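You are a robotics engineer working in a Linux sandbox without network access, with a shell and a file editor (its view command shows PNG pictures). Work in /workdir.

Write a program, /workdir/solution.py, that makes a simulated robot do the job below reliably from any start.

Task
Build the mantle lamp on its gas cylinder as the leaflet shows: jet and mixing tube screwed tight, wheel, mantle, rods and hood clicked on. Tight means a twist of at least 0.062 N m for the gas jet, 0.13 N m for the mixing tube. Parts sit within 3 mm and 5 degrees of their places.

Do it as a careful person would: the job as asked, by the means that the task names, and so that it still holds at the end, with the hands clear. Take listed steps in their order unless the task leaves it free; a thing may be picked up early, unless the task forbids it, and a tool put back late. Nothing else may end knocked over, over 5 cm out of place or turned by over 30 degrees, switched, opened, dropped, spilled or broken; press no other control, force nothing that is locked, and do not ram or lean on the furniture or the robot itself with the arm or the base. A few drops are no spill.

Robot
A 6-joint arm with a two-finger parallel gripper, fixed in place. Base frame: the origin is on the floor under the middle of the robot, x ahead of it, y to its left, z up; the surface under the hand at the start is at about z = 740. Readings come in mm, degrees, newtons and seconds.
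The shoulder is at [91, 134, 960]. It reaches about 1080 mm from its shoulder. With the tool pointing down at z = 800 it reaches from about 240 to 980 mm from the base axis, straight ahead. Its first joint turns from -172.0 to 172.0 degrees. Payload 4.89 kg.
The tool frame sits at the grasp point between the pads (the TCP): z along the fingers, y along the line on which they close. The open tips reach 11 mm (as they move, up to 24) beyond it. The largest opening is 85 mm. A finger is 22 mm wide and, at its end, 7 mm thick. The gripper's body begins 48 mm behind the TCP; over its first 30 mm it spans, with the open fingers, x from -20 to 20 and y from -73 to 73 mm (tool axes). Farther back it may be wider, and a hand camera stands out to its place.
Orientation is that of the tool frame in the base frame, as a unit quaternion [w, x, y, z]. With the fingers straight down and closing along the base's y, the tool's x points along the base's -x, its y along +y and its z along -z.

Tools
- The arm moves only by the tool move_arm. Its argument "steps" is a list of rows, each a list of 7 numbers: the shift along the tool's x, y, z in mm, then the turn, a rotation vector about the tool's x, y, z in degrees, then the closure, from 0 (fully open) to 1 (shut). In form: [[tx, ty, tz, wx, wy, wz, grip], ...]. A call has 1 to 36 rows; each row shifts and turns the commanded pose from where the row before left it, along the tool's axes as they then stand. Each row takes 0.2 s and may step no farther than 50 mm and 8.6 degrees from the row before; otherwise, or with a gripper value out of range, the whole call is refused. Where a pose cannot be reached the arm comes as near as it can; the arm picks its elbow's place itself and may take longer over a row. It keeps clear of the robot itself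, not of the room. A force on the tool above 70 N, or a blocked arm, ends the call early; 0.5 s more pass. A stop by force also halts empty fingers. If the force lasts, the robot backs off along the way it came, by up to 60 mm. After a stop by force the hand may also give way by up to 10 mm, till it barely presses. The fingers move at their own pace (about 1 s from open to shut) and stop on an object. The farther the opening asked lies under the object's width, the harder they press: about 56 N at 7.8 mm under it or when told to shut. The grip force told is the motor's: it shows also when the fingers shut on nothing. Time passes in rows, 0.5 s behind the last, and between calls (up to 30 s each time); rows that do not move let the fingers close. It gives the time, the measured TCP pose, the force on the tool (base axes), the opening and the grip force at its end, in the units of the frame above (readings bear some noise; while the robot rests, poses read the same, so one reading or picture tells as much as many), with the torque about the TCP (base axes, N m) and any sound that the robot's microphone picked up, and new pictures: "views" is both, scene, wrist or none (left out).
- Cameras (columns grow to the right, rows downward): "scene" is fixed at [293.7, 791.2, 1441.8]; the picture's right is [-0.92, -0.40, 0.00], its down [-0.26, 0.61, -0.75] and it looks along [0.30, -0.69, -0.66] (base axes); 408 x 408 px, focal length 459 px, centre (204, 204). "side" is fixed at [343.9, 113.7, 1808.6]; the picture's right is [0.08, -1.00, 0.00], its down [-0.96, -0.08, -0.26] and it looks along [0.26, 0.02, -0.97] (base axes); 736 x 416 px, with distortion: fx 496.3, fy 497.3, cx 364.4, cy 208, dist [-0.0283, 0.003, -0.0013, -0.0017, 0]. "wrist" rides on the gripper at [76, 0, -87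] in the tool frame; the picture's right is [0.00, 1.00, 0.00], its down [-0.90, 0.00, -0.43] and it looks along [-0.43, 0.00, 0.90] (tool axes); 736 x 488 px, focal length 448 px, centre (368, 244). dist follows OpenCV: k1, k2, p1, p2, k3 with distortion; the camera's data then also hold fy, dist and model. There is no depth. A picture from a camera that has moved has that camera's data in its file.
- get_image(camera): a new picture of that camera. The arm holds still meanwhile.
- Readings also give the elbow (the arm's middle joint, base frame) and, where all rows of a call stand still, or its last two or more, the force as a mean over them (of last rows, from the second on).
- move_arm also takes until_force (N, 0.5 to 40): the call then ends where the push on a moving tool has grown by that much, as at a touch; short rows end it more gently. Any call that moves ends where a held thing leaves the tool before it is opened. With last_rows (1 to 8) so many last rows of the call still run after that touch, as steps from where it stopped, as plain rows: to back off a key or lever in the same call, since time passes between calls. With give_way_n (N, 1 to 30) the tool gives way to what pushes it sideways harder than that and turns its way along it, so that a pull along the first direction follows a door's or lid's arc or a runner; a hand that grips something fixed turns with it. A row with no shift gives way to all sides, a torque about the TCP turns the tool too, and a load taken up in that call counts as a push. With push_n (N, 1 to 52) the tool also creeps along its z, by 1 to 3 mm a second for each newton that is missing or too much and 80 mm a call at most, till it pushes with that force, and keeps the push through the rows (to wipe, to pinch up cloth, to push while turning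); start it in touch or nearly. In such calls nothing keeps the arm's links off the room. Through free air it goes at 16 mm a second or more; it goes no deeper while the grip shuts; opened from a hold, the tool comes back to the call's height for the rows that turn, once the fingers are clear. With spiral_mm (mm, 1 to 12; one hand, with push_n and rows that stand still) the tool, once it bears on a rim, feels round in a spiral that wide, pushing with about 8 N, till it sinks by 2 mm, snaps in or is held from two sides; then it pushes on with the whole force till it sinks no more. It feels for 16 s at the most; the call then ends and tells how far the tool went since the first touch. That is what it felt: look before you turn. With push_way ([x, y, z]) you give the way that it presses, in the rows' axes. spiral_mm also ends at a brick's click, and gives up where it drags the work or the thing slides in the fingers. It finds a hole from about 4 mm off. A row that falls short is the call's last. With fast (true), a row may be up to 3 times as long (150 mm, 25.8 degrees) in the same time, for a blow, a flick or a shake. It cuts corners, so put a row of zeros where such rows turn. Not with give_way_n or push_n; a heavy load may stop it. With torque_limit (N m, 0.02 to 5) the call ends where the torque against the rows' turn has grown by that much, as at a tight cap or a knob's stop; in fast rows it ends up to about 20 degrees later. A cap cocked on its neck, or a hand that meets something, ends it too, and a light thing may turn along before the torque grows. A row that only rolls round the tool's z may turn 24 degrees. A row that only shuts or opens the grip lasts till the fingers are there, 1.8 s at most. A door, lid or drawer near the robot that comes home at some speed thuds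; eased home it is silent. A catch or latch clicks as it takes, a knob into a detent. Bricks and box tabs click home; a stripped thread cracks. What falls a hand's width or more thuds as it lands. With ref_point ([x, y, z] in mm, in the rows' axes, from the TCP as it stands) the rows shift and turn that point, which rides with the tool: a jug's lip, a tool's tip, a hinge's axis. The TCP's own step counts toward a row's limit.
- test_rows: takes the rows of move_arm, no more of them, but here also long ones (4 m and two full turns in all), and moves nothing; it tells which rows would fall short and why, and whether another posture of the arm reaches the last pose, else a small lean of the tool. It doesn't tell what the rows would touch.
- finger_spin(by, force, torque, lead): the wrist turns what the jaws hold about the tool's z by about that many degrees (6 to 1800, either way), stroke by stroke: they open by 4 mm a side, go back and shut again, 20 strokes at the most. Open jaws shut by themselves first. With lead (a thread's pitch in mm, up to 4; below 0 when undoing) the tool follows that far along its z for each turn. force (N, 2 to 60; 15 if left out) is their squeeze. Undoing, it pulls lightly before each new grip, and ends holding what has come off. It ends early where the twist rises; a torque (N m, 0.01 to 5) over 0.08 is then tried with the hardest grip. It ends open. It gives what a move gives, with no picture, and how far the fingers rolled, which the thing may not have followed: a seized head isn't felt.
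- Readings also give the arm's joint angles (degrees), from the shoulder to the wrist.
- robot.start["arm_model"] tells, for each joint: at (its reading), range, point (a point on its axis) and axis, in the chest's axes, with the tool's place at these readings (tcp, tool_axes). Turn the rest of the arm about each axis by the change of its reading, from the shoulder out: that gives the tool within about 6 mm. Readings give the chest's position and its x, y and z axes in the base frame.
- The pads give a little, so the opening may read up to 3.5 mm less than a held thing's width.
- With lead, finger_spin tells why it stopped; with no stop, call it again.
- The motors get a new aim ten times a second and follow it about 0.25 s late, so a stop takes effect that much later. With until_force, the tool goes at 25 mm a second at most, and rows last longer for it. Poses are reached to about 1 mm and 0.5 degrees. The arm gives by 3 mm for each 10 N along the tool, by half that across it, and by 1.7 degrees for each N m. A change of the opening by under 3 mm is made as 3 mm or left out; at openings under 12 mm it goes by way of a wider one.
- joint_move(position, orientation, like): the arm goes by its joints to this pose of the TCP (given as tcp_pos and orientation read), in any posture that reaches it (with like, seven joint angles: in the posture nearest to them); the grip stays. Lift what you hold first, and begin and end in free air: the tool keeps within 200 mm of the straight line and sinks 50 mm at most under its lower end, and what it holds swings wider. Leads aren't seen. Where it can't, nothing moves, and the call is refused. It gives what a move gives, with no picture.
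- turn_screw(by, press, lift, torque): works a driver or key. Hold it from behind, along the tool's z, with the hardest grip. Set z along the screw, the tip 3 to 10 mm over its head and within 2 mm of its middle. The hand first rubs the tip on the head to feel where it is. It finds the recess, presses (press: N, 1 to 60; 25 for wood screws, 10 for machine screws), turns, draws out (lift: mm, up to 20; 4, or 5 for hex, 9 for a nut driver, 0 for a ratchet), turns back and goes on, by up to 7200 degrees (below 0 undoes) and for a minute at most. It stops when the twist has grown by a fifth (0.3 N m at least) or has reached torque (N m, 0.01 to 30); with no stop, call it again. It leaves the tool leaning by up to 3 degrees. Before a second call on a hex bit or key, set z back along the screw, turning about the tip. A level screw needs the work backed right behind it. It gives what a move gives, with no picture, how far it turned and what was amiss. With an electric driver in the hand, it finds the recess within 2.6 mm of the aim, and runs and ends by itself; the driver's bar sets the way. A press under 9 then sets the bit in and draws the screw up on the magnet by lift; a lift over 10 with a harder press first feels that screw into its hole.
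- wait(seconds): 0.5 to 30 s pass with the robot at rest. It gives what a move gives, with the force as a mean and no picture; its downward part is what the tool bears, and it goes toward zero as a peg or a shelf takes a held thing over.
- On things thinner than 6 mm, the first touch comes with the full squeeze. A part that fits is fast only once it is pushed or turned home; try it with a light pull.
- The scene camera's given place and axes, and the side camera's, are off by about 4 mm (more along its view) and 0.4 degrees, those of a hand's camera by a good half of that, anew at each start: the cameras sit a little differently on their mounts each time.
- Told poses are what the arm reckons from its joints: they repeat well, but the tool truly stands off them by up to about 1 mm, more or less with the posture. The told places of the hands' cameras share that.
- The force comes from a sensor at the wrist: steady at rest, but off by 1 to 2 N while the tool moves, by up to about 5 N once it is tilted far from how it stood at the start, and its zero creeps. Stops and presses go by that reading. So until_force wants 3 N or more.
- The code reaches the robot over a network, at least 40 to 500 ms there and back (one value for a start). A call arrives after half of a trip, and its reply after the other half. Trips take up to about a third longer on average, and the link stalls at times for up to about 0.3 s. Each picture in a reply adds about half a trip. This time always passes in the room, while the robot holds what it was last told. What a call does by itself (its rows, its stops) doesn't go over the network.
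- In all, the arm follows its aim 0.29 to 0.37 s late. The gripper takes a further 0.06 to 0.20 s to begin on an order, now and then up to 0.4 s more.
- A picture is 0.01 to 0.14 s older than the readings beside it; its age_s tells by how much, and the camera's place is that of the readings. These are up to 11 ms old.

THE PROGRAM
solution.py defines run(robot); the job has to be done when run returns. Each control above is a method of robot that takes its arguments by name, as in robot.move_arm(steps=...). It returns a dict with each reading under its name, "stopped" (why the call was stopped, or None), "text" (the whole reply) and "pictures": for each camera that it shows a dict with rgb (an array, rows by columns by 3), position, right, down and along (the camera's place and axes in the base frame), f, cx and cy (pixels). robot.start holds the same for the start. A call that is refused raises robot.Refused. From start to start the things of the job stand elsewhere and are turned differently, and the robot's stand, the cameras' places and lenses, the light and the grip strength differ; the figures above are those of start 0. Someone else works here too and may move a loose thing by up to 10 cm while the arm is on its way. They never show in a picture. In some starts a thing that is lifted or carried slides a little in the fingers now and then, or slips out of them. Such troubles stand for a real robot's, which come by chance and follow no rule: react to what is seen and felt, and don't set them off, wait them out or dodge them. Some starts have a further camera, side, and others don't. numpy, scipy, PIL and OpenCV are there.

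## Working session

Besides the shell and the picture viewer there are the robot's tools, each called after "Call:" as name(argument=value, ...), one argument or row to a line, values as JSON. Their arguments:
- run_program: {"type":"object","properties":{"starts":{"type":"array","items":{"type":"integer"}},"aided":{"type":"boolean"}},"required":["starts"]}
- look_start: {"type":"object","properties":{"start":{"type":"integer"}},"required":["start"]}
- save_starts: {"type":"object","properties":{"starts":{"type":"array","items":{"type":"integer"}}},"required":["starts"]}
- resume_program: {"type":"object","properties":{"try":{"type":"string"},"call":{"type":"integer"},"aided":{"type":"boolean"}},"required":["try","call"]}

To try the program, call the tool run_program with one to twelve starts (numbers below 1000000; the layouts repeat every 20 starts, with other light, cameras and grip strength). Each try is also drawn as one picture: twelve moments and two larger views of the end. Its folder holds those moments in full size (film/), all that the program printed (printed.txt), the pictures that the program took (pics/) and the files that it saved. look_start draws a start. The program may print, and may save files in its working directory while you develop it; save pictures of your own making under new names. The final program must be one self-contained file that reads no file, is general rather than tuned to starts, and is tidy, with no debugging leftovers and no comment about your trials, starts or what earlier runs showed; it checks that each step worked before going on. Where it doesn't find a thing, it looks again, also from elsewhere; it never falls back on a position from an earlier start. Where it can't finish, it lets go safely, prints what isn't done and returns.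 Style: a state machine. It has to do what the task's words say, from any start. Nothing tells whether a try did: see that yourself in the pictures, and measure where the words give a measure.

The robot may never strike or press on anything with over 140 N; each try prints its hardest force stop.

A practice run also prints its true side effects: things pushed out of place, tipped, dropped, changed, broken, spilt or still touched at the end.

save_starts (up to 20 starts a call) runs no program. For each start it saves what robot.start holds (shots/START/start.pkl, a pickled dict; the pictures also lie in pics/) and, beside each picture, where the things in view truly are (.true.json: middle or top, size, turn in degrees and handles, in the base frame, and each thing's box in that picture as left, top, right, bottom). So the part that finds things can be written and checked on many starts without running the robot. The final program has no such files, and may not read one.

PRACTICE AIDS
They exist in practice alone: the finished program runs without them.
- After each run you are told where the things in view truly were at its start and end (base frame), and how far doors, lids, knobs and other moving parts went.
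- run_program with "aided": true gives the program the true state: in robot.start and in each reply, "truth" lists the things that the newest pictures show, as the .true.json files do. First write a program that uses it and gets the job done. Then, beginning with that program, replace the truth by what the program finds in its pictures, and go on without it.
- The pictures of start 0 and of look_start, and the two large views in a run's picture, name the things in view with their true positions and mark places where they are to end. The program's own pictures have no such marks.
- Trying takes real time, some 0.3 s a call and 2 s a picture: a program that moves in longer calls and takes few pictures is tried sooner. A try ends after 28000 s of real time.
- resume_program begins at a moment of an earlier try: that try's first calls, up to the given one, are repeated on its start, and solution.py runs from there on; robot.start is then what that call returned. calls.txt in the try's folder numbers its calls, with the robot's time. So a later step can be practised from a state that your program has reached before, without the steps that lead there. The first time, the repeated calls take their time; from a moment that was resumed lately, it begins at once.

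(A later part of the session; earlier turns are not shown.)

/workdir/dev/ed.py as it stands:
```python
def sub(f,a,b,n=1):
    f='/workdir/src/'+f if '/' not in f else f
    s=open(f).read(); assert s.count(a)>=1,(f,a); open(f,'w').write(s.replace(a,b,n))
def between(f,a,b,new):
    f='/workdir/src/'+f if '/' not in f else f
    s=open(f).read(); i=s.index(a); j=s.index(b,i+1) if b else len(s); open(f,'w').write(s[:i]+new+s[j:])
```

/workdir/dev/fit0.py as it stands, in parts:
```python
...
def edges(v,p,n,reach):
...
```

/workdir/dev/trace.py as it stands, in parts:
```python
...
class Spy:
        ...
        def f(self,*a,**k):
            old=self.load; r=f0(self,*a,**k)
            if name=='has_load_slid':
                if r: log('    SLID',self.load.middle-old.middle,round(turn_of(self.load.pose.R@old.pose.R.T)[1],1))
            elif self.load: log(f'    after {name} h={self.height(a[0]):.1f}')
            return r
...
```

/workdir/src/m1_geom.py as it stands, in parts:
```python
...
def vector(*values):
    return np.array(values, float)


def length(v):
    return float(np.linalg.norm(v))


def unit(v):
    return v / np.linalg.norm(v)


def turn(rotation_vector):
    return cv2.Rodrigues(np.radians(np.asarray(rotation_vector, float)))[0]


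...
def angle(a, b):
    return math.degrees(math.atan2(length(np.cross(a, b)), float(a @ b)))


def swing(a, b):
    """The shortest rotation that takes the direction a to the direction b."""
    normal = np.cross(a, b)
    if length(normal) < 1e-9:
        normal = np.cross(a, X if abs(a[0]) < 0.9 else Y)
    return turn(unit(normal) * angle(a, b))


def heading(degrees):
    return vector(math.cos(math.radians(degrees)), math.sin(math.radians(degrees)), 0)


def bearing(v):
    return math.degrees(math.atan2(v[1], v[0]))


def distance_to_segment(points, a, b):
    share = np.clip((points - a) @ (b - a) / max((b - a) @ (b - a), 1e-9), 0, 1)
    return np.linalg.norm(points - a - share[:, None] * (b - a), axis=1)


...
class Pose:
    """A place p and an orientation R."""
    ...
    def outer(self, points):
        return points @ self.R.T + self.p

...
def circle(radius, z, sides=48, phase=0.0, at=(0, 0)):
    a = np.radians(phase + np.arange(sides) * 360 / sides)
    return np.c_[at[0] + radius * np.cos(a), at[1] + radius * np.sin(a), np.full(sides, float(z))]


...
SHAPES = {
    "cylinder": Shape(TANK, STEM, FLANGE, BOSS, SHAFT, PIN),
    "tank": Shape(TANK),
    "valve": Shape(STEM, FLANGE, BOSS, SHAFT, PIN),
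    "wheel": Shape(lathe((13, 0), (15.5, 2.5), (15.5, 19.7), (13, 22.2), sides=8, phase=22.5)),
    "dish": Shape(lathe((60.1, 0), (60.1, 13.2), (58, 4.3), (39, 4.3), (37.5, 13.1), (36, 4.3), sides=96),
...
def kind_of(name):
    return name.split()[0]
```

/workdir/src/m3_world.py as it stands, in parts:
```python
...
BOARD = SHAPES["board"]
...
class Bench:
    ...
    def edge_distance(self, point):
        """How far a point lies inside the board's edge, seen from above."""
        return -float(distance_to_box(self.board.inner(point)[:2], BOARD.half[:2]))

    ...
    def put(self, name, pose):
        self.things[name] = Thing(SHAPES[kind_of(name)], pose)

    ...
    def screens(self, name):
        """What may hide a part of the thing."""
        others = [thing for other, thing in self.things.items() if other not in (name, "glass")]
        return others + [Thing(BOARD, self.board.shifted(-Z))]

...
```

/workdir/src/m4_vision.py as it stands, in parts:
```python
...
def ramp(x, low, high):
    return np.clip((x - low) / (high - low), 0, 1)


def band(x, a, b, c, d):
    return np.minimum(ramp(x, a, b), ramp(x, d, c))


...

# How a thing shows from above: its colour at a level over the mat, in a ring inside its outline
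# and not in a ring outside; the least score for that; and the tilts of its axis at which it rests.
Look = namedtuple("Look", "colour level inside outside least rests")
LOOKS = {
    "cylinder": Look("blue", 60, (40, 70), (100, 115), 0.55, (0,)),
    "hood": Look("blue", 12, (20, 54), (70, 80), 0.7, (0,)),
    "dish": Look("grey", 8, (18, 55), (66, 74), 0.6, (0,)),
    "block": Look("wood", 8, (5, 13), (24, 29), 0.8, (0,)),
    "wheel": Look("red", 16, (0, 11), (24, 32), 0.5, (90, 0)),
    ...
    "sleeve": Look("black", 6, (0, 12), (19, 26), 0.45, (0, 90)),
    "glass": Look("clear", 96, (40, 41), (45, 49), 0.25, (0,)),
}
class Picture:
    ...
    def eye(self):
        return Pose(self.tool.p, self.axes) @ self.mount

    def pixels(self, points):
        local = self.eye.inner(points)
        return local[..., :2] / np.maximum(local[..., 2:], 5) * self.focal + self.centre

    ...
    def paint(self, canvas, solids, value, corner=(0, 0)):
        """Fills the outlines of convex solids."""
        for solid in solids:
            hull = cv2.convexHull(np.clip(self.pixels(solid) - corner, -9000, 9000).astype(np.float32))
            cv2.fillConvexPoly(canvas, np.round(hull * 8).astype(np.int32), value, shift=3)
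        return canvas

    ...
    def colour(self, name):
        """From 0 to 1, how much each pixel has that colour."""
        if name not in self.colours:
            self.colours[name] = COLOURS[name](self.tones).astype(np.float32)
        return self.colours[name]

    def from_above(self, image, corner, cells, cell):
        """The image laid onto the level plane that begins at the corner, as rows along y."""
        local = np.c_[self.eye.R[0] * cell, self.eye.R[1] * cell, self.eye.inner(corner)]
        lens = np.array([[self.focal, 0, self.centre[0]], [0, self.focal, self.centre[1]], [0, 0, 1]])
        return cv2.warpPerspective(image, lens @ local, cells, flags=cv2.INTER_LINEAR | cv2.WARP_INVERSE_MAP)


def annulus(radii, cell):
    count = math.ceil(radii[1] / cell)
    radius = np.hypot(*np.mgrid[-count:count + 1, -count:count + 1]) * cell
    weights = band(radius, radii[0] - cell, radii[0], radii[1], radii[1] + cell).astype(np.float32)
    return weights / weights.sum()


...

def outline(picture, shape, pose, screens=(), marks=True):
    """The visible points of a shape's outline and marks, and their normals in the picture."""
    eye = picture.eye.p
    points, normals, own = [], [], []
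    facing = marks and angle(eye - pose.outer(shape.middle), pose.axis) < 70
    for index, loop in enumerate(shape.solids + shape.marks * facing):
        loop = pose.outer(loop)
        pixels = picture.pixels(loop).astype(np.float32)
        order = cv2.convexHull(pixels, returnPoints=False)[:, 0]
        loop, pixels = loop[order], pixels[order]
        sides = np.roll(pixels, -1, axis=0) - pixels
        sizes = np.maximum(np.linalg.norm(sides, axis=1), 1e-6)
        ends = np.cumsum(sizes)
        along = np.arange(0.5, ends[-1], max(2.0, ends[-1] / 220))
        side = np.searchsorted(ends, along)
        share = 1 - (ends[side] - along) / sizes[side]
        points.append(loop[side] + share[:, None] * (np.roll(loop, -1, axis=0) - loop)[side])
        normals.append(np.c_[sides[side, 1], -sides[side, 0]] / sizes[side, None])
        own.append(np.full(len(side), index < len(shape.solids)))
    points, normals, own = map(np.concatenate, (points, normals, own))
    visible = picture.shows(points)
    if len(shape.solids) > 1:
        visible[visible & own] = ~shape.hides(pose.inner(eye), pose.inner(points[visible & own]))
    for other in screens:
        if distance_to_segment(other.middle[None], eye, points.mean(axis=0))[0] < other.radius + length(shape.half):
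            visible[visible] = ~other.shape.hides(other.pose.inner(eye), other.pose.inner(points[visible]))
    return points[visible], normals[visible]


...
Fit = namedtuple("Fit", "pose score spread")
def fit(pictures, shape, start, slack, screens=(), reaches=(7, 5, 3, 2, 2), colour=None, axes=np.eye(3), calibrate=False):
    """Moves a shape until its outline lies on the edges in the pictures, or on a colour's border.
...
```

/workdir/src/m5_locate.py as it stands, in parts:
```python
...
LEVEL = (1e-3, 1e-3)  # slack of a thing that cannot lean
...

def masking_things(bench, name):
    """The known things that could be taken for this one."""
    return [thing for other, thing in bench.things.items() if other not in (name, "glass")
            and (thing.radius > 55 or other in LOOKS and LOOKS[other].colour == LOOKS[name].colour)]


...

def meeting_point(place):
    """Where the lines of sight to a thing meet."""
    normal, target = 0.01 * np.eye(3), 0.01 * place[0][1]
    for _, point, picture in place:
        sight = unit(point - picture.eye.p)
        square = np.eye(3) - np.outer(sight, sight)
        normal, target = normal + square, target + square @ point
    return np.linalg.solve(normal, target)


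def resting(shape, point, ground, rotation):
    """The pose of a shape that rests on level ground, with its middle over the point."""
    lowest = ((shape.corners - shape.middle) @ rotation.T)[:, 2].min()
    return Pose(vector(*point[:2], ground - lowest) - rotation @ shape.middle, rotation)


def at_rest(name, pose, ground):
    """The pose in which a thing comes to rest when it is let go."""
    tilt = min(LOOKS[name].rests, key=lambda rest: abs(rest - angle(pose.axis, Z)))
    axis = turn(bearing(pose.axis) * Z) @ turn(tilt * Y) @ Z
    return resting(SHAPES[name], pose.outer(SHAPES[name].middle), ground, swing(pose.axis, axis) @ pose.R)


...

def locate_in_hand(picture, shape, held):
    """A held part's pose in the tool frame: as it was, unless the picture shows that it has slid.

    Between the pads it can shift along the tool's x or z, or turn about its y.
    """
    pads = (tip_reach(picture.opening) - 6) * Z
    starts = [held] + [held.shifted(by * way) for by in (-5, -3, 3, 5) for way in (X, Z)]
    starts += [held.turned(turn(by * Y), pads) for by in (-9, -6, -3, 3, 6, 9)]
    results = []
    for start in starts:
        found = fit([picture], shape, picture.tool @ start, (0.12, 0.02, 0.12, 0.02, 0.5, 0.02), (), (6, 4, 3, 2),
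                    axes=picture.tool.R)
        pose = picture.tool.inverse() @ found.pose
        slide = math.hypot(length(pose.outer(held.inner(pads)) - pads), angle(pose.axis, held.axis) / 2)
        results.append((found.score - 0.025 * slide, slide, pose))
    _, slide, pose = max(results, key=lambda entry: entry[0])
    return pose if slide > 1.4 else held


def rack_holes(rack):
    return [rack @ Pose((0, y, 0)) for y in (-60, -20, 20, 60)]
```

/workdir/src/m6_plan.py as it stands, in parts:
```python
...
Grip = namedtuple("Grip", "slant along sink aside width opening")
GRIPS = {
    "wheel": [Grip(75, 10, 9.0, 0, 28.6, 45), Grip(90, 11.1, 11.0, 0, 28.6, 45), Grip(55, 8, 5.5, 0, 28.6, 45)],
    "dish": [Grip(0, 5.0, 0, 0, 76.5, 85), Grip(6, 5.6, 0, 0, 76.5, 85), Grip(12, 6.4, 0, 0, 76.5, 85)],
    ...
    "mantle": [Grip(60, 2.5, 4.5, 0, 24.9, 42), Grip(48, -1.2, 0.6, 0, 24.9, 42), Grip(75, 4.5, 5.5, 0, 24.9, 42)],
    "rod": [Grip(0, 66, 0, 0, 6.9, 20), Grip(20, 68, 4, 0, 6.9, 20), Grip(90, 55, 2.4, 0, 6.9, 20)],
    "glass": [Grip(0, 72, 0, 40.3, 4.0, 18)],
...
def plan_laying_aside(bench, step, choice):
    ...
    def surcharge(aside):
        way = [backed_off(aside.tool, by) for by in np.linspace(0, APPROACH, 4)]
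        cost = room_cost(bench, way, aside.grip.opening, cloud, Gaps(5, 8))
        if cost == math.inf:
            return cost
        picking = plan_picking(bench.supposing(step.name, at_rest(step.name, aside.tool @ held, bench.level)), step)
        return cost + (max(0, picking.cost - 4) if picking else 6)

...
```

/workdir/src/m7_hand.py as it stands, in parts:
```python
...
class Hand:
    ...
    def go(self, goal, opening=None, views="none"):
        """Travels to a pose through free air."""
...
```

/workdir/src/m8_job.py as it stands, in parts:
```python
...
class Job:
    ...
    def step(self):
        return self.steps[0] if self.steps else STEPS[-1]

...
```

```bash
cd /workdir && cat src/m8_job.py dev/trace.py dev/build.py dev/off.py dev/ed.py dev/show.py dev/tb.sh dev/h1.py dev/v2.py dev/p1.py
```

```text
# ---------------------------------------------------------------------------------------------
# The job as a state machine
# ---------------------------------------------------------------------------------------------

class State(Enum):
    FIND_LAMP = auto()
    SURVEY = auto()
    FIND_PART = auto()
    SHIFT_PART = auto()
    PICK = auto()
    SET_ON = auto()
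    TIGHTEN = auto()
    CHECK = auto()
    RECOVER = auto()
    GIVE_UP = auto()
    LEAVE = auto()
    DONE = auto()


# (yaw, pitch, distance, place in the picture): views of the valve that also calibrate the camera
VALVE_VIEWS = [(0, 0, 280, 0, -0.1), (0, 25, 170, 0.3, 0), (0, -22, 200, -0.3, -0.2), (80, 15, 170, 0, 0),
               (150, -15, 170, 0.2, 0), (60, -10, 260, -0.4, -0.2), (-70, 15, 170, 0, 0), (-120, -15, 170, -0.2, -0.2)]
OVERVIEWS = [(550, 130), (550, 380), (550, -120), (420, 200)]
SURVEY_SPOTS = [(-170, -280), (-170, 0), (-170, 280), (50, 280), (50, 0), (50, -280)]
BENCH_REACH = (240, 470)
MOST_VISITS = 14  # of one state in one step


class Job:
    """Each state is a method that does its work and names the next state."""

    def __init__(self, robot):
        self.arm = Arm(robot)
        self.bench = Bench(self.arm.kinematics)
        self.hand = Hand(self.arm, self.bench)
        self.steps = list(STEPS)
        self.plan = None
        self.turns = Counter()
        self.visits = Counter()

    def run(self, state=State.FIND_LAMP):
        while state is not State.DONE:
            self.visits[state, self.step] += 1
            if self.visits[state, self.step] > MOST_VISITS:
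                state = State.GIVE_UP
            try:
                state = getattr(self, state.name.lower())()
            except (Trouble, self.arm.robot.Refused) as trouble:
                print(f"{self.step.name}: {trouble}")
                state = State.DONE if state in (State.GIVE_UP, State.LEAVE) else State.RECOVER

    def earlier(self, state):
        """How often the state has been entered before, in this step."""
        return self.visits[state, self.step] - 1

    @property
    def step(self):
        return self.steps[0] if self.steps else STEPS[-1]

    @property
    def loose(self):
        """The names of the things that lie about."""
        waiting = [step.name for step in self.steps]
        return [name for name in LOOKS if name in waiting or name == "block"]

    def find_lamp(self):
        """Finds the cylinder, then measures its valve and the camera's mount from all sides."""
        hand, bench = self.hand, self.bench
        hand.reset_mount()
        for x, y in np.roll(OVERVIEWS, -self.earlier(State.FIND_LAMP), axis=0):
            over = hand.photograph(Pose((x, y, bench.level + 400), stance(0)))
            score, point = spot(over, "cylinder", bench.level, vector(x + 160, y, 0), (350, 500))
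            if score >= LOOKS["cylinder"].least:
                break
        else:
            raise Trouble("the gas cylinder was not found")
        bench.put("cylinder", Pose((*point[:2], bench.level)))
        views = []
        for yaw, pitch, distance, right, down in VALVE_VIEWS:
            valve = bench.lamp.outer(vector(-15, 0, 125))
            poses = (hand.viewpoint(valve, distance + farther, stance(yaw, pitch), right, down) for farther in (0, 40, 80, 130))
            pose = next(filter(None, poses), None)
            if pose:
                views.append(hand.photograph(pose))
            if pose and len(views) == 1:
                bench.put("cylinder", locate_cylinder([over] + views, bench.lamp))
        found = fit(views, SHAPES["valve"], bench.lamp, (10, 10, 10, *LEVEL, 5), reaches=(16, 12, 8, 5, 3, 2, 2), calibrate=True)
        if found.score < GOOD_FIT:
            raise Trouble("the valve was not seen clearly")
        bench.put("cylinder", found.pose)
        return State.SURVEY

    def survey(self):
        hand, bench = self.hand, self.bench
        again = self.earlier(State.SURVEY)
        pictures = []
        for x, y in SURVEY_SPOTS:
            target = bench.lamp.outer(vector(x, y, 0)) + 40 * bool(again) * heading(130 * again)
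            poses = (hand.viewpoint(target, 400, stance(0, pitch), 0, -0.2) for pitch in (-14, 0, 10, 20))
            pose = next(filter(None, poses), None)
            if pose:
                pictures.append(hand.photograph(pose))
        if "rack" not in bench.things:
            bench.board = locate_board(pictures, bench.lamp)
            leaflet = locate_leaflet(pictures, bench.board)
            if leaflet:
                bench.put("leaflet", leaflet)
            bench.put("rack", locate_rack(pictures, bench.board))
            for k, hole in enumerate(rack_holes(bench.things["rack"].pose)):
                bench.put(f"rod {k}", hole)
        for name in self.loose:
            bench.things.pop(name, None)
        for name in self.loose:
            pose = locate(pictures, bench, name, bench.board.p, BENCH_REACH)
            if pose:
                bench.put(name, pose)
        if self.step.name not in bench.things:
            raise Trouble(f"the {self.step.name} was not found")
        return State.FIND_PART

    def find_part(self):
        hand, bench, name = self.hand, self.bench, self.step.name
        if name not in bench.things:
            return State.SURVEY
        thing = bench.things[name]
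        pictures = hand.stereo(thing.middle, 215 + 0.5 * thing.radius, name)
        if kind_of(name) == "rod":
            found = fit(pictures, thing.shape, thing.pose, (3, 3, 0.3, 1, 1, 1e-3), bench.screens(name), (5, 4, 3, 2, 2))
            pose = found.pose if found.score >= GOOD_FIT else None
        else:
            pose = locate(pictures, bench, name, thing.middle, 125)
        if pose is None:
            del bench.things[name]
            raise Trouble(f"the {name} is no longer where it was")
        bench.put(name, pose)
        if length(bench.things[name].middle - thing.middle) > 30:
            return State.FIND_PART
        self.plan = plan_picking(bench, self.step)
        return State.PICK if self.plan else State.SHIFT_PART

    def shift_part(self):
        hand, bench, name = self.hand, self.bench, self.step.name
        self.plan = plan_shifting(bench, name)
        aside = self.plan and plan_laying_aside(bench, self.step, self.plan)
        if not aside:
            raise Trouble(f"there is no room to take the {name}")
        hand.take(name, self.plan, tolerance=0.3)
        hand.put_down(name, aside.tool, self.plan.grip.opening + 6)
        return State.FIND_PART

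    def pick(self):
        self.hand.take(self.step.name, self.plan)
        return State.SET_ON

    def set_on(self):
        """Carries the part over its seat, lowers it by feel, presses it home if it clicks, and lets go."""
        arm, hand, bench, step = self.arm, self.hand, self.bench, self.step
        seat, grip = seat_of(step, bench), self.plan.grip
        for look in (True, True, False):
            placing = plan_placing(bench, step, grip, hand.load.pose)
            if placing is None:
                raise Trouble(f"there is no room to set the {step.name} on")
            hover = placing.tool.shifted(seat.axis * (step.travel + HOVER))
            hand.go(hover, views="wrist")
            hand.check_load()
            if not (look and hand.has_load_slid()):
                break
        arm.settle(hover, -seat.axis)
        idle = arm.force
        arm.sounds.clear()
        hand.lower(seat)
        stands_proud = step.thread + 2.5 * bool(step.click)
        if hand.height(seat) > stands_proud + 1.7:
            hand.feel(seat, 4 + 2 * min(self.earlier(State.SET_ON), 2))
        hand.check_load()
        if hand.height(seat) > stands_proud + min(4.5, (step.travel - step.thread) / 2):
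            raise Trouble(f"the {step.name} does not go on")
        if step.click and not hand.press(seat, step.click, idle):
            raise Trouble(f"the {step.name} does not click")
        bench.put(step.name, Pose(seat.p + step.thread * seat.axis, (arm.pose @ hand.load.pose).R))
        hand.release(grip.opening)
        return State.TIGHTEN if step.torque else State.CHECK

    def tighten(self):
        hand, bench, step = self.hand, self.bench, self.step
        seat, needed = seat_of(step, bench), step.thread / THREAD_PITCH
        standing = seat.shifted(THREAD_PITCH * max(0, needed - self.turns[step.name]) * Z)
        tool = standing @ tool_on_part(step.turning, 25 * self.earlier(State.TIGHTEN), 1)
        hand.go(backed_off(tool, APPROACH), step.turning.opening)
        hand.approach(tool)
        made, tight = hand.screw(step.torque, needed - self.turns[step.name])
        self.turns[step.name] += made
        hand.release(step.turning.opening)
        if not tight or self.turns[step.name] < needed - 0.7:
            raise Trouble(f"the {step.name} did not screw home")
        bench.put(step.name, seat)
        return State.CHECK

    def check(self):
        hand, bench, step = self.hand, self.bench, self.step
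        thing = bench.things[step.name]
        pictures = hand.stereo(thing.middle, 170 + thing.radius, pitches=(15, 0, 30))
        found = fit(pictures, thing.shape, thing.pose, (3, 3, 3, 5, 5, 5), bench.screens(step.name), (6, 4, 3, 2, 2))
        self.checked = round(found.score,2), found.pose.outer(thing.shape.middle) - thing.middle, round(angle(found.pose.axis, thing.pose.axis),1)
        if step.name == "dish":
            bench.put(step.name, found.pose)
        self.steps.pop(0)
        return State.FIND_PART if self.steps else State.LEAVE

    def recover(self):
        arm, hand, bench, step = self.arm, self.hand, self.bench, self.step
        if hand.load:
            seat = seat_of(step, bench)
            if length(seat.inner(arm.pose.outer(hand.load.pose.p))[:2]) < 15:
                arm.shift(seat.axis * max(0, step.travel + HOVER - hand.height(seat)), step=5)
                hand.check_load()
            hand.put_down(step.name, hand.taken_at, self.plan.grip.opening)
        elif step.name in self.turns:
            return State.TIGHTEN
        return State.FIND_PART if "rack" in bench.things else State.FIND_LAMP

    def give_up(self):
        print("Not done: " + ", ".join(step.name for step in self.steps))
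        return State.LEAVE

    def leave(self):
        self.hand.go(Pose(self.bench.lamp.outer(vector(-220, 0, 350)), stance(0)), FULL_OPENING)
        return State.DONE


def run(robot):
    Job(robot).run()


# ======================= development trace (not part of the final program) =======================
import pickle, base64, traceback
np.set_printoptions(suppress=True,linewidth=200,precision=1)
NAMES={'gas jet':'jet','mixing tube':'tube','lamp mantle':'mantle','air sleeve':'sleeve','spacer ring':'ring','lamp dish':'dish','lamp glass':'glass','lamp hood':'hood','valve wheel':'wheel','guard rod':'rod','gas cylinder':'cylinder'}
STD={'stopped','text','time','tcp_pos','orientation','wrist_force','moment','gripper_width','grip_force','joint angles','elbow',"joints allow a turn about the tool's z of",'chest position','chest axes','truth','pictures','mean force','stopped in row'}
EV=[]; LOG=open('log.txt','w'); RESUME=None; HOOK=None
def log(*a): print(*a,file=LOG,flush=True)
class Spy:
    def __init__(s,r): s._r=r; s.start=r.start; s.Refused=r.Refused; s.n=0
    def __getattr__(s,name):
        f=getattr(s._r,name)
        def call(**k):
            r=f(**k); s.n+=1
            if name in('get_image','test_rows'): return r
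            extra=[x[:170] for x in r['text'].split('\n') if x.split(':')[0] not in STD and not x.startswith(('mean force','stopped in row','truth','{','[',' '))]
            o={a:b for a,b in k.items() if a not in('steps','views','push_way')}
            log(f"  {s.n} t{r['time']:.0f} {name[:4]}{len(k.get('steps',()))} {o or ''} p{np.array(r['tcp_pos'])} F{np.array(r['wrist_force'])} w{r['gripper_width']}",'PIC' if r.get('pictures') else '',('STOP '+r['stopped'][:150]) if r['stopped'] else '',*extra)
            return r
        return call
def P2(p): return (p.p.copy(),p.R.copy())
def snapshot(job):
    b,h=job.bench,job.hand
    return dict(things={n:P2(t.pose) for n,t in b.things.items()},board=b.board and P2(b.board),mount=h.mount and P2(h.mount),camera=P2(h.camera),mat=h.mat_colour,steps=[s.name for s in job.steps],
                load=h.load and P2(h.load.pose),held_width=h.held_width,plan=job.plan and (tuple(job.plan.grip),P2(job.plan.tool)),aim=P2(job.arm.aim),closure=job.arm.closure,
                turns=dict(job.turns),taken=h.taken_at and P2(h.taken_at))
def restore(job,s):
    b,h=job.bench,job.hand
    for n,p in s['things'].items(): b.put(n,Pose(*p))
    b.board=Pose(*s['board']); h.mount=Pose(*s['mount']); h.camera=Pose(*s['camera']); h.mat_colour=s['mat']; job.steps=[t for t in STEPS if t.name in s['steps']]
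    h.load=s['load'] and Thing(SHAPES[kind_of(job.step.name)],Pose(*s['load'])); h.held_width=s['held_width']; job.plan=s['plan'] and Choice(0,Grip(*s['plan'][0]),Pose(*s['plan'][1]))
    job.arm.aim=Pose(*s['aim']); job.arm.closure=s['closure']; job.turns.update(s.get('turns',{})); h.taken_at=s.get('taken') and Pose(*s['taken'])
def run(robot):
    spy=Spy(robot)
    if RESUME:
        R=pickle.loads(base64.b64decode(RESUME)); now=robot.start; spy.start=dict(R['start'],pictures={'wrist':R['wrist']}); job=Job(spy); job.arm.note(now); restore(job,R['snap']); spy.n=R['n']
    else:
        job=Job(spy); EV.append(dict(kind='start',start={k:v for k,v in robot.start.items() if k not in('pictures','truth')},wrist={k:v for k,v in robot.start['pictures']['wrist'].items() if k!='rgb'}))
    cur=[None]; pic0=Hand.picture
    def picture(self):
        p=pic0(self); import sys
        tr=[dict(t,name=NAMES.get(t['name'],t['name'])) for t in self.arm.reply.get('truth') or []]
        EV.append(dict(kind='pic',n=spy.n,state=cur[0],step=job.step.name,by=sys._getframe(1).f_code.co_name,tool=P2(p.tool),opening=p.opening,truth=tr,snap=snapshot(job)))
        mine=[t for t in tr if t['name']==kind_of(job.step.name)]
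        if mine and (self.load or job.step.name in job.bench.things):
            m=self.arm.pose.outer(self.load.middle) if self.load else job.bench.things[job.step.name].middle
            t=min(mine,key=lambda t:length(np.array(t['centre'])-m)); log('    truth',t['centre'],'tilt',t['tilt'],'yaw',t['yaw'],'truth-belief',np.array(t['centre'])-m)
        return p
    Hand.picture=picture
    def logged(name):
        f0=getattr(Hand,name)
        def f(self,*a,**k):
            old=self.load; r=f0(self,*a,**k)
            if name=='has_load_slid':
                if r: log('    SLID',self.load.middle-old.middle,round(turn_of(self.load.pose.R@old.pose.R.T)[1],1))
            elif self.load: log(f'    after {name} h={self.height(a[0]):.1f}')
            return r
        setattr(Hand,name,f)
    for n_ in('lower','feel','press','has_load_slid'): logged(n_)
    for st in State:
        if st is State.DONE: continue
        def wrap(f,st=st):
            def g():
                cur[0]=st.name; log(f'{st.name} {job.step.name} (call {spy.n})',(job.plan.grip.slant,np.round(job.plan.tool.R[:,0],1),round(job.plan.cost,1)) if st is State.PICK else '')
                EV.append(dict(kind='state',n=spy.n,state=st.name,step=job.step.name,snap=snapshot(job)))
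                try: return f()
                except Trouble as e: log('TROUBLE',e); raise
                finally:
                    if st is State.CHECK and hasattr(job,'checked'):
                        c=job.checked; log('    check',c)
            return g
        setattr(job,st.name.lower(),wrap(getattr(job,st.name.lower())))
    try:
        if HOOK: HOOK(job)
        elif RESUME: job.run(State[R['state']])
        else: job.run()
    except Exception: print(traceback.format_exc()[-900:]); log(traceback.format_exc())
    finally:
        pickle.dump(EV,open('events.pkl','wb')); print('t',job.arm.reply['time'],'calls',spy.n,'left',len(job.steps))
#!/usr/bin/env python3
"""build.py [final | resume RUNDIR CALL] [hook file]"""
import sys,glob,pickle,base64
src=''.join(open(f).read() for f in sorted(glob.glob('/workdir/src/m*.py'))); a=sys.argv[1:]
if a[:1]!=['final']:
    src+=open('/workdir/dev/trace.py').read()
    if a[:1]==['resume']:
        ev=pickle.load(open(f'/workdir/runs/{a[1]}/events.pkl','rb')); e=[e for e in ev if e['kind']=='state' and e['n']==int(a[2])][0]
        st=[e for e in ev if e['kind']=='start'][0]
        src+='\nRESUME=%r\n'%base64.b64encode(pickle.dumps(dict(start=st['start'],wrist=st['wrist'],snap=e['snap'],n=e['n'],state=e['state']))); print(e['state'],e['step']); a=a[3:]
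    if a: src+=open(a[0]).read()
compile(src,'solution.py','exec'); open('/workdir/solution.py','w').write(src); print(len(src.split('\n')),'lines')
"""Offline helpers: the sources as one namespace, and recorded pictures."""
import glob,time,json,os
from show import *
exec(''.join(open(f).read() for f in sorted(glob.glob('/workdir/src/m*.py'))))
np.set_printoptions(suppress=True,linewidth=200,precision=2)
NAMES={'gas jet':'jet','mixing tube':'tube','lamp mantle':'mantle','air sleeve':'sleeve','spacer ring':'ring','lamp dish':'dish','lamp glass':'glass','lamp hood':'hood','valve wheel':'wheel'}
def qR(q): return Rotation.from_quat([*q[1:],q[0]]).as_matrix()
def load(s):
    d=data(s); P=d['start']['pictures']['wrist']; A=np.c_[P['right'],P['down'],P['along']]
    mount=Pose((P['position']-np.array(d['start']['tcp_pos']))@A); pics={}; mat=None
    for k,P in d.items():
        if k in('start','truth','L'): continue
        pics[k]=p=Picture(dict(P,rgb=rgb(P)),Pose(P['tcp'],qR(P['ori'])),P['opening'],mount,mat); mat=p.mat_colour
        p.truth={NAMES[t['name']]:t for t in P['truth'] if t['name'] in NAMES}
    return d,pics,mount
def draw(pic,shape,pose,screens=(),size=240,pad=10,im=None):
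    px=pic.pixels(pose.outer(shape.corners)); lo=np.maximum(px.min(0)-pad,0).astype(int); hi=np.minimum(px.max(0)+pad,pic.size).astype(int)
    if (hi-lo).min()<3: return np.zeros((size,size,3),np.uint8)
    sc=size/max(hi-lo); im=pic.rgb if im is None else im
    im=cv2.resize(np.clip(im[lo[1]:hi[1],lo[0]:hi[0]],0,255).astype(np.uint8),None,fx=sc,fy=sc,interpolation=cv2.INTER_CUBIC)
    for u in (pic.pixels(outline(pic,shape,pose,screens)[0])-lo+0.5)*sc-0.5: cv2.circle(im,(int(round(u[0])),int(round(u[1]))),0 if size<300 else 1,(255,0,255),-1)
    return im
def loadc(s):
    d,pics,mount=load(s); c=pickle.load(open('/workdir/dev/calib.pkl','rb'))[s]; mount.p,mount.R=c[:2]
    return d,pics,Pose(*c[2:])
def make_bench(d,pics,lamp):
    b=Bench(Kinematics(d['start'])); sv=[p for k,p in pics.items() if k.startswith('survey')]
    b.put('cylinder',lamp); b.board=locate_board(sv,lamp); b.put('rack',locate_rack(sv,b.board)); leaf=locate_leaflet(sv,b.board)
    if leaf: b.put('leaflet',leaf)
    for n in list(LOOKS)[1:]:
        f=locate(sv,b,n,b.board.p,(240,470))
        if f: b.put(n,f)
    for k,h in enumerate(rack_holes(b.things['rack'].pose)): b.put(f'rod {k}',h)
    return b
def cached_bench(s,d,pics,lamp):
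    f=f'/workdir/dev/cache/b{s}.pkl'; b=Bench(Kinematics(d['start'])); c=pickle.load(open(f,'rb')); b.board=Pose(*c.pop('board'))
    for n,(p,R) in c.items(): b.put(n,Pose(p,R))
    return b
def events(run):
    ev=pickle.load(open(f'/workdir/runs/{run}/events.pkl','rb')); ns=[int(l.split()[0]) for l in open(f'/workdir/runs/{run}/log.txt') if ' PIC ' in l]
    for e in ev:
        if e['kind']=='pic': e['k']=ns.index(e['n'])+1
    return ev
def bench_of(ev,e):
    b=Bench(Kinematics(ev[0]['start'])); s=e['snap']
    for n,p in s['things'].items(): b.put(n,Pose(*p))
    b.board=s['board'] and Pose(*s['board']); return b
def pic_of(run,e,mount=None):
    f=sorted(glob.glob(f'/workdir/runs/{run}/pics/*_wrist.json'),key=lambda f:int(f.split('/')[-1].split('_')[0]))[e['k']][:-5]; P=json.load(open(f+'.json')); P['rgb']=np.array(Image.open(f+'.png').convert('RGB'))
    return Picture(P,Pose(*e['tool']),e['opening'],mount or Pose(*e['snap']['mount']),e['snap']['mat'])
def step_of(n): return [s for s in STEPS if s.name==n][0]
def sub(f,a,b,n=1):
    f='/workdir/src/'+f if '/' not in f else f
    s=open(f).read(); assert s.count(a)>=1,(f,a); open(f,'w').write(s.replace(a,b,n))
def between(f,a,b,new):
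    f='/workdir/src/'+f if '/' not in f else f
    s=open(f).read(); i=s.index(a); j=s.index(b,i+1) if b else len(s); open(f,'w').write(s[:i]+new+s[j:])
import pickle,cv2,numpy as np,sys,glob
from PIL import Image
def data(s):
    d=pickle.load(open(sorted(glob.glob(f'/workdir/runs/*_start{s}/data.pkl'))[-1],'rb'))
    L=np.array(d['L'] if 'L' in d else d['truth']['gas cylinder']['centre'],float); d['L']=np.array([round(L[0],-1),round(L[1],-1),751.]); return d
def rgb(P): return cv2.imdecode(P['rgb'],1) if P['rgb'].ndim<3 else P['rgb']
def sheet(ims,out='/workdir/view/a.png',cols=3,sc=1,labels=None):
    ims=[cv2.resize(np.ascontiguousarray(i),None,fx=sc,fy=sc,interpolation=cv2.INTER_AREA if sc<1 else cv2.INTER_CUBIC) for i in ims]
    h=max(i.shape[0] for i in ims); w=max(i.shape[1] for i in ims)
    W=np.zeros((h*((len(ims)+cols-1)//cols),w*cols,3),np.uint8)
    for k,i in enumerate(ims):
        if i.ndim==2: i=np.dstack([i]*3)
        if labels: cv2.putText(i,str(labels[k]),(2,11),0,0.4,(255,255,0),1)
        W[h*(k//cols):h*(k//cols)+i.shape[0],w*(k%cols):w*(k%cols)+i.shape[1]]=i
    Image.fromarray(W).save(out)
#!/bin/bash
# tb.sh RUN before after [maxcount]
grep -n -m${4:-3} -B$2 -A$3 "^TROUBLE" /workdir/runs/$1/log.txt | sed -E 's/stopped in row [0-9]+: the force on the tool changed.*/(touch)/; s/np.float64//' | cut -d- -f2- | cut -c1-${W:-170}
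def HOOK(job):
    a,hand,bench=job.arm,job.hand,job.bench
    job.find_lamp(); job.survey(); rng=np.random.default_rng(int(bench.lamp.p.sum()*100))
    def truth(k): return [(np.round(t['centre']).tolist(),t['tilt']) for t in a.reply['truth'] if NAMES.get(t['name'])==k]
    for name in ('rod 0','rod 3','wheel','tube','sleeve','mantle','ring','hood','glass','rod 1'):
        job.steps=[s for s in STEPS if s.name==name]+[s for s in STEPS if s.name!=name]; k=kind_of(name)
        try:
            st=job.find_part()
            if st is State.FIND_PART: st=job.find_part()
            if st is not State.PICK: continue
            p0=bench.things[name]; job.pick(); goal=a.pose.shifted(vector(*rng.uniform(-15,15,2),rng.uniform(0,70)))
            a.follow(straight(a.pose,goal,15)+straight(goal,goal.shifted(vector(10,-20,40)),10),job.plan.grip.width+12); hand.load=None
            a.follow([a.aim]*8,views='wrist'); hand.stereo(p0.middle,260); print(name,p0.middle.round(),'->',truth(k),a.sounds[-1:]); a.sounds.clear()
        except Trouble as e: print(name,e)
    job.steps=[s for s in STEPS]
    try: job.survey()
    except Trouble: pass
from off import *
for s in range(20):
    d,pics,lamp=loadc(s); t=time.time(); b=make_bench(d,pics,lamp); msg=''; sv=[p for k,p in pics.items() if k.startswith('survey')]
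    for n in list(LOOKS)[1:]:
        if n not in b.things: msg+=' NONE '+n; continue
        trs=[np.array(p.truth[n]['centre']) for p in sv if n in p.truth] or [d['L']+(-140,-135,0)]
        e=min(length((b.things[n].middle-tr)[:2]) for tr in trs)
        if e>2.5: msg+=f' BAD {n} {e:.1f}'
    pickle.dump(dict({n:(t.pose.p,t.pose.R) for n,t in b.things.items()},board=(b.board.p,b.board.R)),open(f'cache/b{s}.pkl','wb'))
    rods=[pics[k] for k in ('rack0','rack1') if k in pics]; r=''
    for k in range(4):
        f=fit(rods,SHAPES['rod'],b.things[f'rod {k}'].pose,(3,3,.3,3,3,1e-3),b.screens(f'rod {k}'),(5,4,3,2,2)); r+=f' {f.score:.2f} {(f.pose.outer(Z*80)-d["L"]-(-125,180+40*k,80))[:2]} {angle(f.pose.axis,Z):.1f}'
    print(s,round(time.time()-t,1),msg,r)
from off import *
import sys
for s in (map(int,sys.argv[1:]) if sys.argv[1:] else range(20)):
    d,pics,lamp=loadc(s); b=cached_bench(s,d,pics,lamp); msg=''; T=0
    for step in STEPS:
        n=step.name; ps=[pics[n+str(k)] for k in (0,1) if n+str(k) in pics]
        f=ps and locate(ps,b,n,b.things[n].middle,125)
        if f: b.put(n,f)
        t=time.time(); pl=plan_picking(b,step)
        if pl is None:
            sh=plan_shifting(b,n); msg+=f' {n}:SHIFT({sh and (round(sh.grip.width),round(angle(sh.tool.axis,-Z)),round(float(sh.cost),1))})'; al=sh and plan_laying_aside(b,step,sh)
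            if al: p2=plan_picking(b.supposing(n,al.tool@sh.tool.inverse()@b.things[n].pose),step); msg+=f'>{length(al.tool.p-sh.tool.p):.0f}mm/{length(turn_of(al.tool.R@sh.tool.R.T)):.0f}/{p2.grip.slant}/{p2.cost:.1f}'
            else: msg+='>NONE'
        else:
            on=b.things[n].pose.inverse()@pl.tool
            tool=plan_placing(b,step,pl.grip,on.inverse())
            if pl.cost>4: msg+=f" {n}:{pl.grip.slant}{'^' if on.R[2,0]>0.1 else ''}/{pl.cost:.1f}"
        b.put(n,seat_of(step,b)); T=max(T,time.time()-t)
    print(s,msg,round(T,1),flush=True)
```

```bash
cd /workdir && rm -rf dev/src_bak2 && cp -r src dev/src_bak2 && cat > /tmp/e.py <<'EOF'
import sys; sys.path.insert(0,'/workdir/dev')
from ed import *
# --- spotting long things
between('m4_vision.py','# How a thing shows from above','LOOKS = {','''# How a thing shows from above: its colour at a level over the mat, in a ring inside its outline
# and not in a ring outside; the least score for that; the tilts of its axis at which it rests;
# and for a long thing, how far the rings are stretched to either side.
Look = namedtuple("Look", "colour level inside outside least rests stretch", defaults=(0,))
''')
sub('m4_vision.py','''    "glass": Look("clear"''','''    "rod": Look("grey", 6, (0, 1.5), (7, 10), 0.5, (90,), stretch=40),
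    "glass": Look("clear"''')
between('m4_vision.py','def annulus(','def outline(','''def annulus(radii, cell, bar):
    """Weights between two distances from the line that runs from -bar to bar."""
    count = math.ceil((radii[1] + length(bar)) / cell)
    y, x = np.mgrid[-count:count + 1, -count:count + 1] * cell
    distance = distance_to_segment(np.c_[x.ravel(), y.ravel()], -bar[:2], bar[:2]).reshape(x.shape)
    weights = band(distance, radii[0] - cell, radii[0], radii[1], radii[1] + cell).astype(np.float32)
    return weights / weights.sum()


def spot(picture, kind, level, around, reach, known=()):
    """Where a thing of that kind shows best within reach of a point: (score, point).

    The score tells how much more of its colour lies inside its outline than just outside.
    The known things are left out of the picture.
    """
    look = LOOKS[kind]
    cell = 2.5 if look.inside[1] > 50 else 1.25
    margin = np.asarray(reach, float) * (1, 1) + look.outside[1] + look.stretch
    corner, cells = np.r_[around[:2] - margin, level + look.level], tuple(int(n) for n in 2 * margin / cell)
    free = picture.free.astype(np.float32)
    for thing in known:
        picture.paint(free, [thing.pose.outer(s + 2 * np.sign(s - s.mean(axis=0))) for s in thing.shape.solids], 0)
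    layers = [picture.from_above(image, corner, cells, cell) for image in (picture.colour(look.colour) * free, free)]

    def contrast(yaw):
        rings = (annulus(radii, cell, look.stretch * heading(yaw)) for radii in (look.inside, look.outside))
        (inner, inner_seen), (outer, outer_seen) = (
            [cv2.filter2D(layer, -1, ring, borderType=cv2.BORDER_CONSTANT) for layer in layers] for ring in rings)
        difference = inner / np.maximum(inner_seen, 0.1) - outer / np.maximum(outer_seen, 0.1)
        return difference * ramp(inner_seen, 0.4, 0.9) * ramp(outer_seen, 0.25, 0.6)

    score = np.max([contrast(yaw) for yaw in range(0, 180, 6 if look.stretch else 180)], axis=0)
    border = int((look.outside[1] + look.stretch) / cell)
    score = cv2.GaussianBlur(score, (0, 0), 1)[border:-border, border:-border]
    row, column = np.unravel_index(score.argmax(), score.shape)
    _, labels = cv2.connectedComponents((score >= score.max() - 0.1 * abs(score.max())).astype(np.uint8))
    row, column = np.argwhere(labels == labels[row, column]).mean(axis=0)
    return float(score.max()), corner + cell * vector(column + border, row + border, 0)


''')
between('m5_locate.py','def masking_things','def meeting_point','''def rack_holes(rack):
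    return [rack @ Pose((0, y, 0)) for y in (-60, -20, 20, 60)]


def masking_things(bench, name):
    """The known things that could be taken for this one."""
    alike = [kind for kind, look in LOOKS.items() if look.colour == LOOKS[kind_of(name)].colour]
    return [thing for other, thing in bench.things.items()
            if other not in (name, "glass", "rack") and (thing.radius > 55 or kind_of(other) in alike)]


def sightings(pictures, bench, name, around, reach):
    """The places where the thing may be, the likeliest first; each as (score, point, picture) per picture."""
    kind, known = kind_of(name), masking_things(bench, name)
    found = [(*spot(picture, kind, bench.board.p[2], around, reach, known), picture) for picture in pictures]
    found = sorted((f for f in found if f[0] >= LOOKS[kind].least), key=lambda f: -f[0])
    places = []
    while found:
        places.append([f for f in found if length(f[1] - found[0][1]) < 30])
        found = [f for f in found if length(f[1] - found[0][1]) >= 30]
    return places


''')
sub('m5_locate.py','''if other not in (name, "glass", "rack") and (thing.radius > 55 or kind_of(other) in alike)]''','''if other not in (name, "glass") and (thing.radius > 55 or kind_of(other) in alike)]''')
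between('m5_locate.py','def at_rest(','def locate_in_hand','''def at_rest(kind, pose, ground):
    """The pose in which a thing comes to rest when it is let go."""
    tilt = min(LOOKS[kind].rests, key=lambda rest: abs(rest - angle(pose.axis, Z)))
    axis = turn(bearing(pose.axis) * Z) @ turn(tilt * Y) @ Z
    return resting(SHAPES[kind], pose.outer(SHAPES[kind].middle), ground, swing(pose.axis, axis) @ pose.R)


RESTING_SLACK = (15, 15, 0.3, *LEVEL, 40)
FREE_SLACK = (15, 15, 10, 25, 25, 40)
GOOD_FIT = 0.55


def guesses(bench, kind, point):
    """The ways in which a thing may lie there: at rest, propped on something, or tipped over the board's edge."""
    shape, look, mat = SHAPES[kind], LOOKS[kind], bench.board.p[2]
    turns = [turn(yaw * Z) @ turn(tilt * Y) for tilt in look.rests
             for yaw in (range(0, 360, 30) if tilt % 180 else (0,))]
    inside = bench.edge_distance(point)
    grounds = [mat] * (inside > -6) + [mat - BOARD.height] * (inside < 0)
    found = [(resting(shape, point, ground, rotation), RESTING_SLACK) for ground in grounds for rotation in turns]
    if kind == "glass":
        return found
    if point[2] > mat + look.level + 8 or look.stretch:
        found += [(resting(shape, point, point[2] - look.level, rotation), FREE_SLACK) for rotation in turns]
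    if -length(shape.half) < inside < 0.5 * length(shape.half) + 4:
        inward = unit(vector(*(bench.edge_distance(point + step) - inside for step in (X, Y)), 0))
        middle = vector(*point[:2], mat - 5 + shape.half.min())
        for lean, rotation in itertools.product((12,) if shape.half.max() > 30 else (22, 48), turns):
            tipped = turn(lean * np.cross(inward, Z)) @ rotation
            found.append((Pose(middle - tipped @ shape.middle, tipped), FREE_SLACK))
    return found


def best_fit(pictures, kind, candidates, screens):
    """Fits each guess to the thing's colour, then the best of them to its edges."""
    shape = SHAPES[kind]
    rough = []
    for pose, slack in candidates:
        found = Fit(pose, 0.0, 0.0)
        if kind != "glass":
            found = fit(pictures, shape, pose, slack, screens, (16, 10, 6, 4), LOOKS[kind].colour)
        rough.append((found.score + 0.06 * (slack is RESTING_SLACK), found.pose, slack))
    fine = []
    for merit, pose, slack in sorted(rough, key=lambda entry: -entry[0])[:8]:
        for yaw in range(0, 90, 6) if kind == "dish" else (0,):
            found = fit(pictures, shape, pose @ Pose(R=turn(yaw * Z)), slack, screens, (6, 4, 3, 2, 2))
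            fine.append((found.score + 0.5 * merit, found))
    return max(fine, key=lambda entry: entry[0])[1]


def both_ends(kind, pose):
    """A pose, and the same turned end for end."""
    return pose, pose @ Pose(2 * SHAPES[kind].middle, turn(180 * X))


def hole_first(pictures, pose):
    """The wheel's pose, turned end for end if need be so that its hole is at its lower end."""
    ends = both_ends("wheel", pose)
    index, picture = max(itertools.product((0, 1), pictures),
                         key=lambda view: unit(ends[view[0]].p - view[1].eye.p) @ ends[view[0]].axis)

    def lightness(radius):
        at = picture.pixels(ends[index].outer(circle(radius, 0))).astype(np.float32)
        return np.median(cv2.remap(picture.rgb[..., 0], at[None, :, 0], at[None, :, 1], cv2.INTER_LINEAR))

    return ends[index if lightness(1.5) < 0.85 * lightness(8) else 1 - index]


def locate_lying(pictures, bench, name, around, reach):
    """The pose of a thing that lies within reach of a point, or None if the pictures don't show it."""
    kind, results = kind_of(name), []
    for place in sightings(pictures, bench, name, around, reach)[:3]:
        seen = [picture for _, _, picture in place]
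        found = best_fit(seen, kind, guesses(bench, kind, meeting_point(place)), bench.screens(name))
        if found.score >= GOOD_FIT:
            results.append((found.score + place[0][0], hole_first(seen, found.pose) if kind == "wheel" else found.pose))
    return max(results, key=lambda entry: entry[0])[1] if results else None


def locate(pictures, bench, name, around, reach):
    """The pose of a loose thing, or None. A rod stands in the rack, or has fallen with its foot toward it."""
    if kind_of(name) != "rod":
        return locate_lying(pictures, bench, name, around, reach)
    hole = rack_holes(bench.things["rack"].pose)[int(name[-1])]
    found = fit(pictures, SHAPES["rod"], hole, (3, 3, 0.3, 1, 1, 1e-3), bench.screens(name), (5, 4, 3, 2, 2))
    if found.score >= GOOD_FIT:
        return found.pose
    fallen = locate_lying(pictures, bench, name, around, reach)
    return fallen and min(both_ends("rod", fallen), key=lambda end: length(end.p - hole.p))


def follow_moved(pictures, bench, name):
    """Notes a thing's new place if the pictures show it near its old one, but not there."""
    middle = bench.things[name].middle
    places = sightings(pictures, bench, name, middle, 110)
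    if places and all(length((meeting_point(place) - middle)[:2]) > 20 for place in places):
        pose = locate(pictures, bench, name, middle, 110)
        if pose:
            bench.put(name, pose)


''')
s=open('/workdir/src/m5_locate.py').read(); i=s.rindex('def rack_holes'); open('/workdir/src/m5_locate.py','w').write(s[:i])
sub('m6_plan.py','at_rest(step.name, aside.tool','at_rest(kind_of(step.name), aside.tool')
sub('m6_plan.py','''    "rod": [Grip(0, 66, 0, 0, 6.9, 20), Grip(20, 68, 4, 0, 6.9, 20), Grip(90, 55, 2.4, 0, 6.9, 20)],''','''    "rod": [Grip(0, 66, 0, 0, 6.9, 20), Grip(20, 68, 4, 0, 6.9, 20), Grip(75, 70, 3, 0, 6.9, 20),
            Grip(90, 72, 2.7, 0, 6.9, 20)],''')
sub('m6_plan.py','Grip(55, 8, 5.5, 0, 28.6, 45)','Grip(55, 10, 5.5, 0, 28.6, 45)')
EOF
python /tmp/e.py && ls runs | tr '\n' ' ' && tail -5 runs/023_start16/log.txt | cut -c1-150 && cat runs/023_start16/printed.txt | cut -c1-260 && cat runs/023_start19/printed.txt | cut -c1-260
```

```text
002_start0 003_start0 004_start0 005_start0 006_start0 007_start0 008_start0 009_start0 010_start0 011_start0 012_start0 013_start0 014_start0 015_start18 015_start5 015_start6 016_start0 016_start1 016_start10 016_start11 016_start12 016_start2 016_start3 016_start4 016_start5 016_start7 016_start8 016_start9 017_start13 017_start14 017_start15 017_start16 017_start17 017_start19 018_start0 018_start14 018_start3 018_start7 019_start0 020_start14 021_start14 022_start0 022_start1 022_start10 022_start2 022_start4 022_start5 022_start6 022_start7 022_start8 022_start9 023_start1 023_start11 023_start12 023_start13 023_start16 023_start19   132 t326 move10  p[ 546.6  238.7 1047.8] F[0.2 0.4 0. ] w84.7 PIC 
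  133 t329 move10  p[ 545.1  518.9 1047.9] F[ 0.3  0.3 -0.3] w84.7 PIC 
  134 t331 move6  p[ 692.8  517.8 1052. ] F[-0.1 -0.1  0.2] w84.7 PIC 
  135 t334 move10  p[ 764.1  237.7 1048.1] F[0.1 0.8 0.2] w84.7 PIC 
  136 t337 move9  p[ 763.4  -42.6 1048.7] F[0.1 0.6 0.2] w84.7 PIC 
rod 0 [565. 449. 799.] -> [([565.0, 570.0, 799.0], 0), ([565.0, 530.0, 799.0], 0), ([565.0, 490.0, 799.0], 0), ([605.0, 480.0, 774.0], 103)] []
rod 3 [565. 570. 799.] -> [([565.0, 570.0, 799.0], 0), ([565.0, 530.0, 799.0], 0), ([565.0, 490.0, 799.0], 0), ([605.0, 480.0, 774.0], 103)] []
wheel [539. 380. 765.] -> [([543.0, 398.0, 765.0], 90)] []
sleeve [484. 196. 757.] -> [([482.0, 201.0, 757.0], 0)] []
mantle [581.  -3. 764.] -> [([585.0, -16.0, 765.0], 87)] []
ring [551. 238. 756.] -> [([552.0, 238.0, 756.0], 0)] []
hood [709. -87. 771.] -> [([708.0, -86.0, 771.0], 0)] []
glass [689. 119. 799.] -> [([688.0, 128.0, 799.0], 0)] []
rod 1 [565. 489. 799.] -> [([565.0, 570.0, 799.0], 0), ([565.0, 530.0, 799.0], 0), ([565.0, 490.0, 799.0], 0), ([605.0, 480.0, 774.0], 103)] []
t 336.8 calls 136 left 13
rod 0 [615. 301. 799.] -> [([615.0, 420.0, 799.0], 0), ([615.0, 380.0, 799.0], 0), ([615.0, 340.0, 799.0], 0), ([615.0, 301.0, 799.0], 0)] []
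rod 3 [615. 421. 799.] -> [([615.0, 420.0, 799.0], 0), ([615.0, 380.0, 799.0], 0), ([615.0, 340.0, 799.0], 0), ([615.0, 301.0, 799.0], 0)] []
wheel [590. 231. 765.] -> [([613.0, 229.0, 762.0], 0)] []
tube [601.  71. 773.] -> [([599.0, 69.0, 773.0], 0)] []
sleeve [526. 165. 757.] -> [([527.0, 167.0, 757.0], 0)] []
mantle [ 798. -133.  764.] -> [([808.0, -125.0, 765.0], 87)] []
ring [606. 140. 756.] -> [([604.0, 140.0, 756.0], 0)] []
hood [ 750. -239.  771.] -> [([751.0, -238.0, 771.0], 0)] []
glass [746. -44. 799.] -> [([750.0, -38.0, 799.0], 0)] []
rod 1 [615. 341. 799.] -> [([615.0, 420.0, 799.0], 0), ([615.0, 380.0, 799.0], 0), ([570.0, 324.0, 769.0], 109), ([615.0, 301.0, 799.0], 0)] []
t 353.6 calls 140 left 13
```

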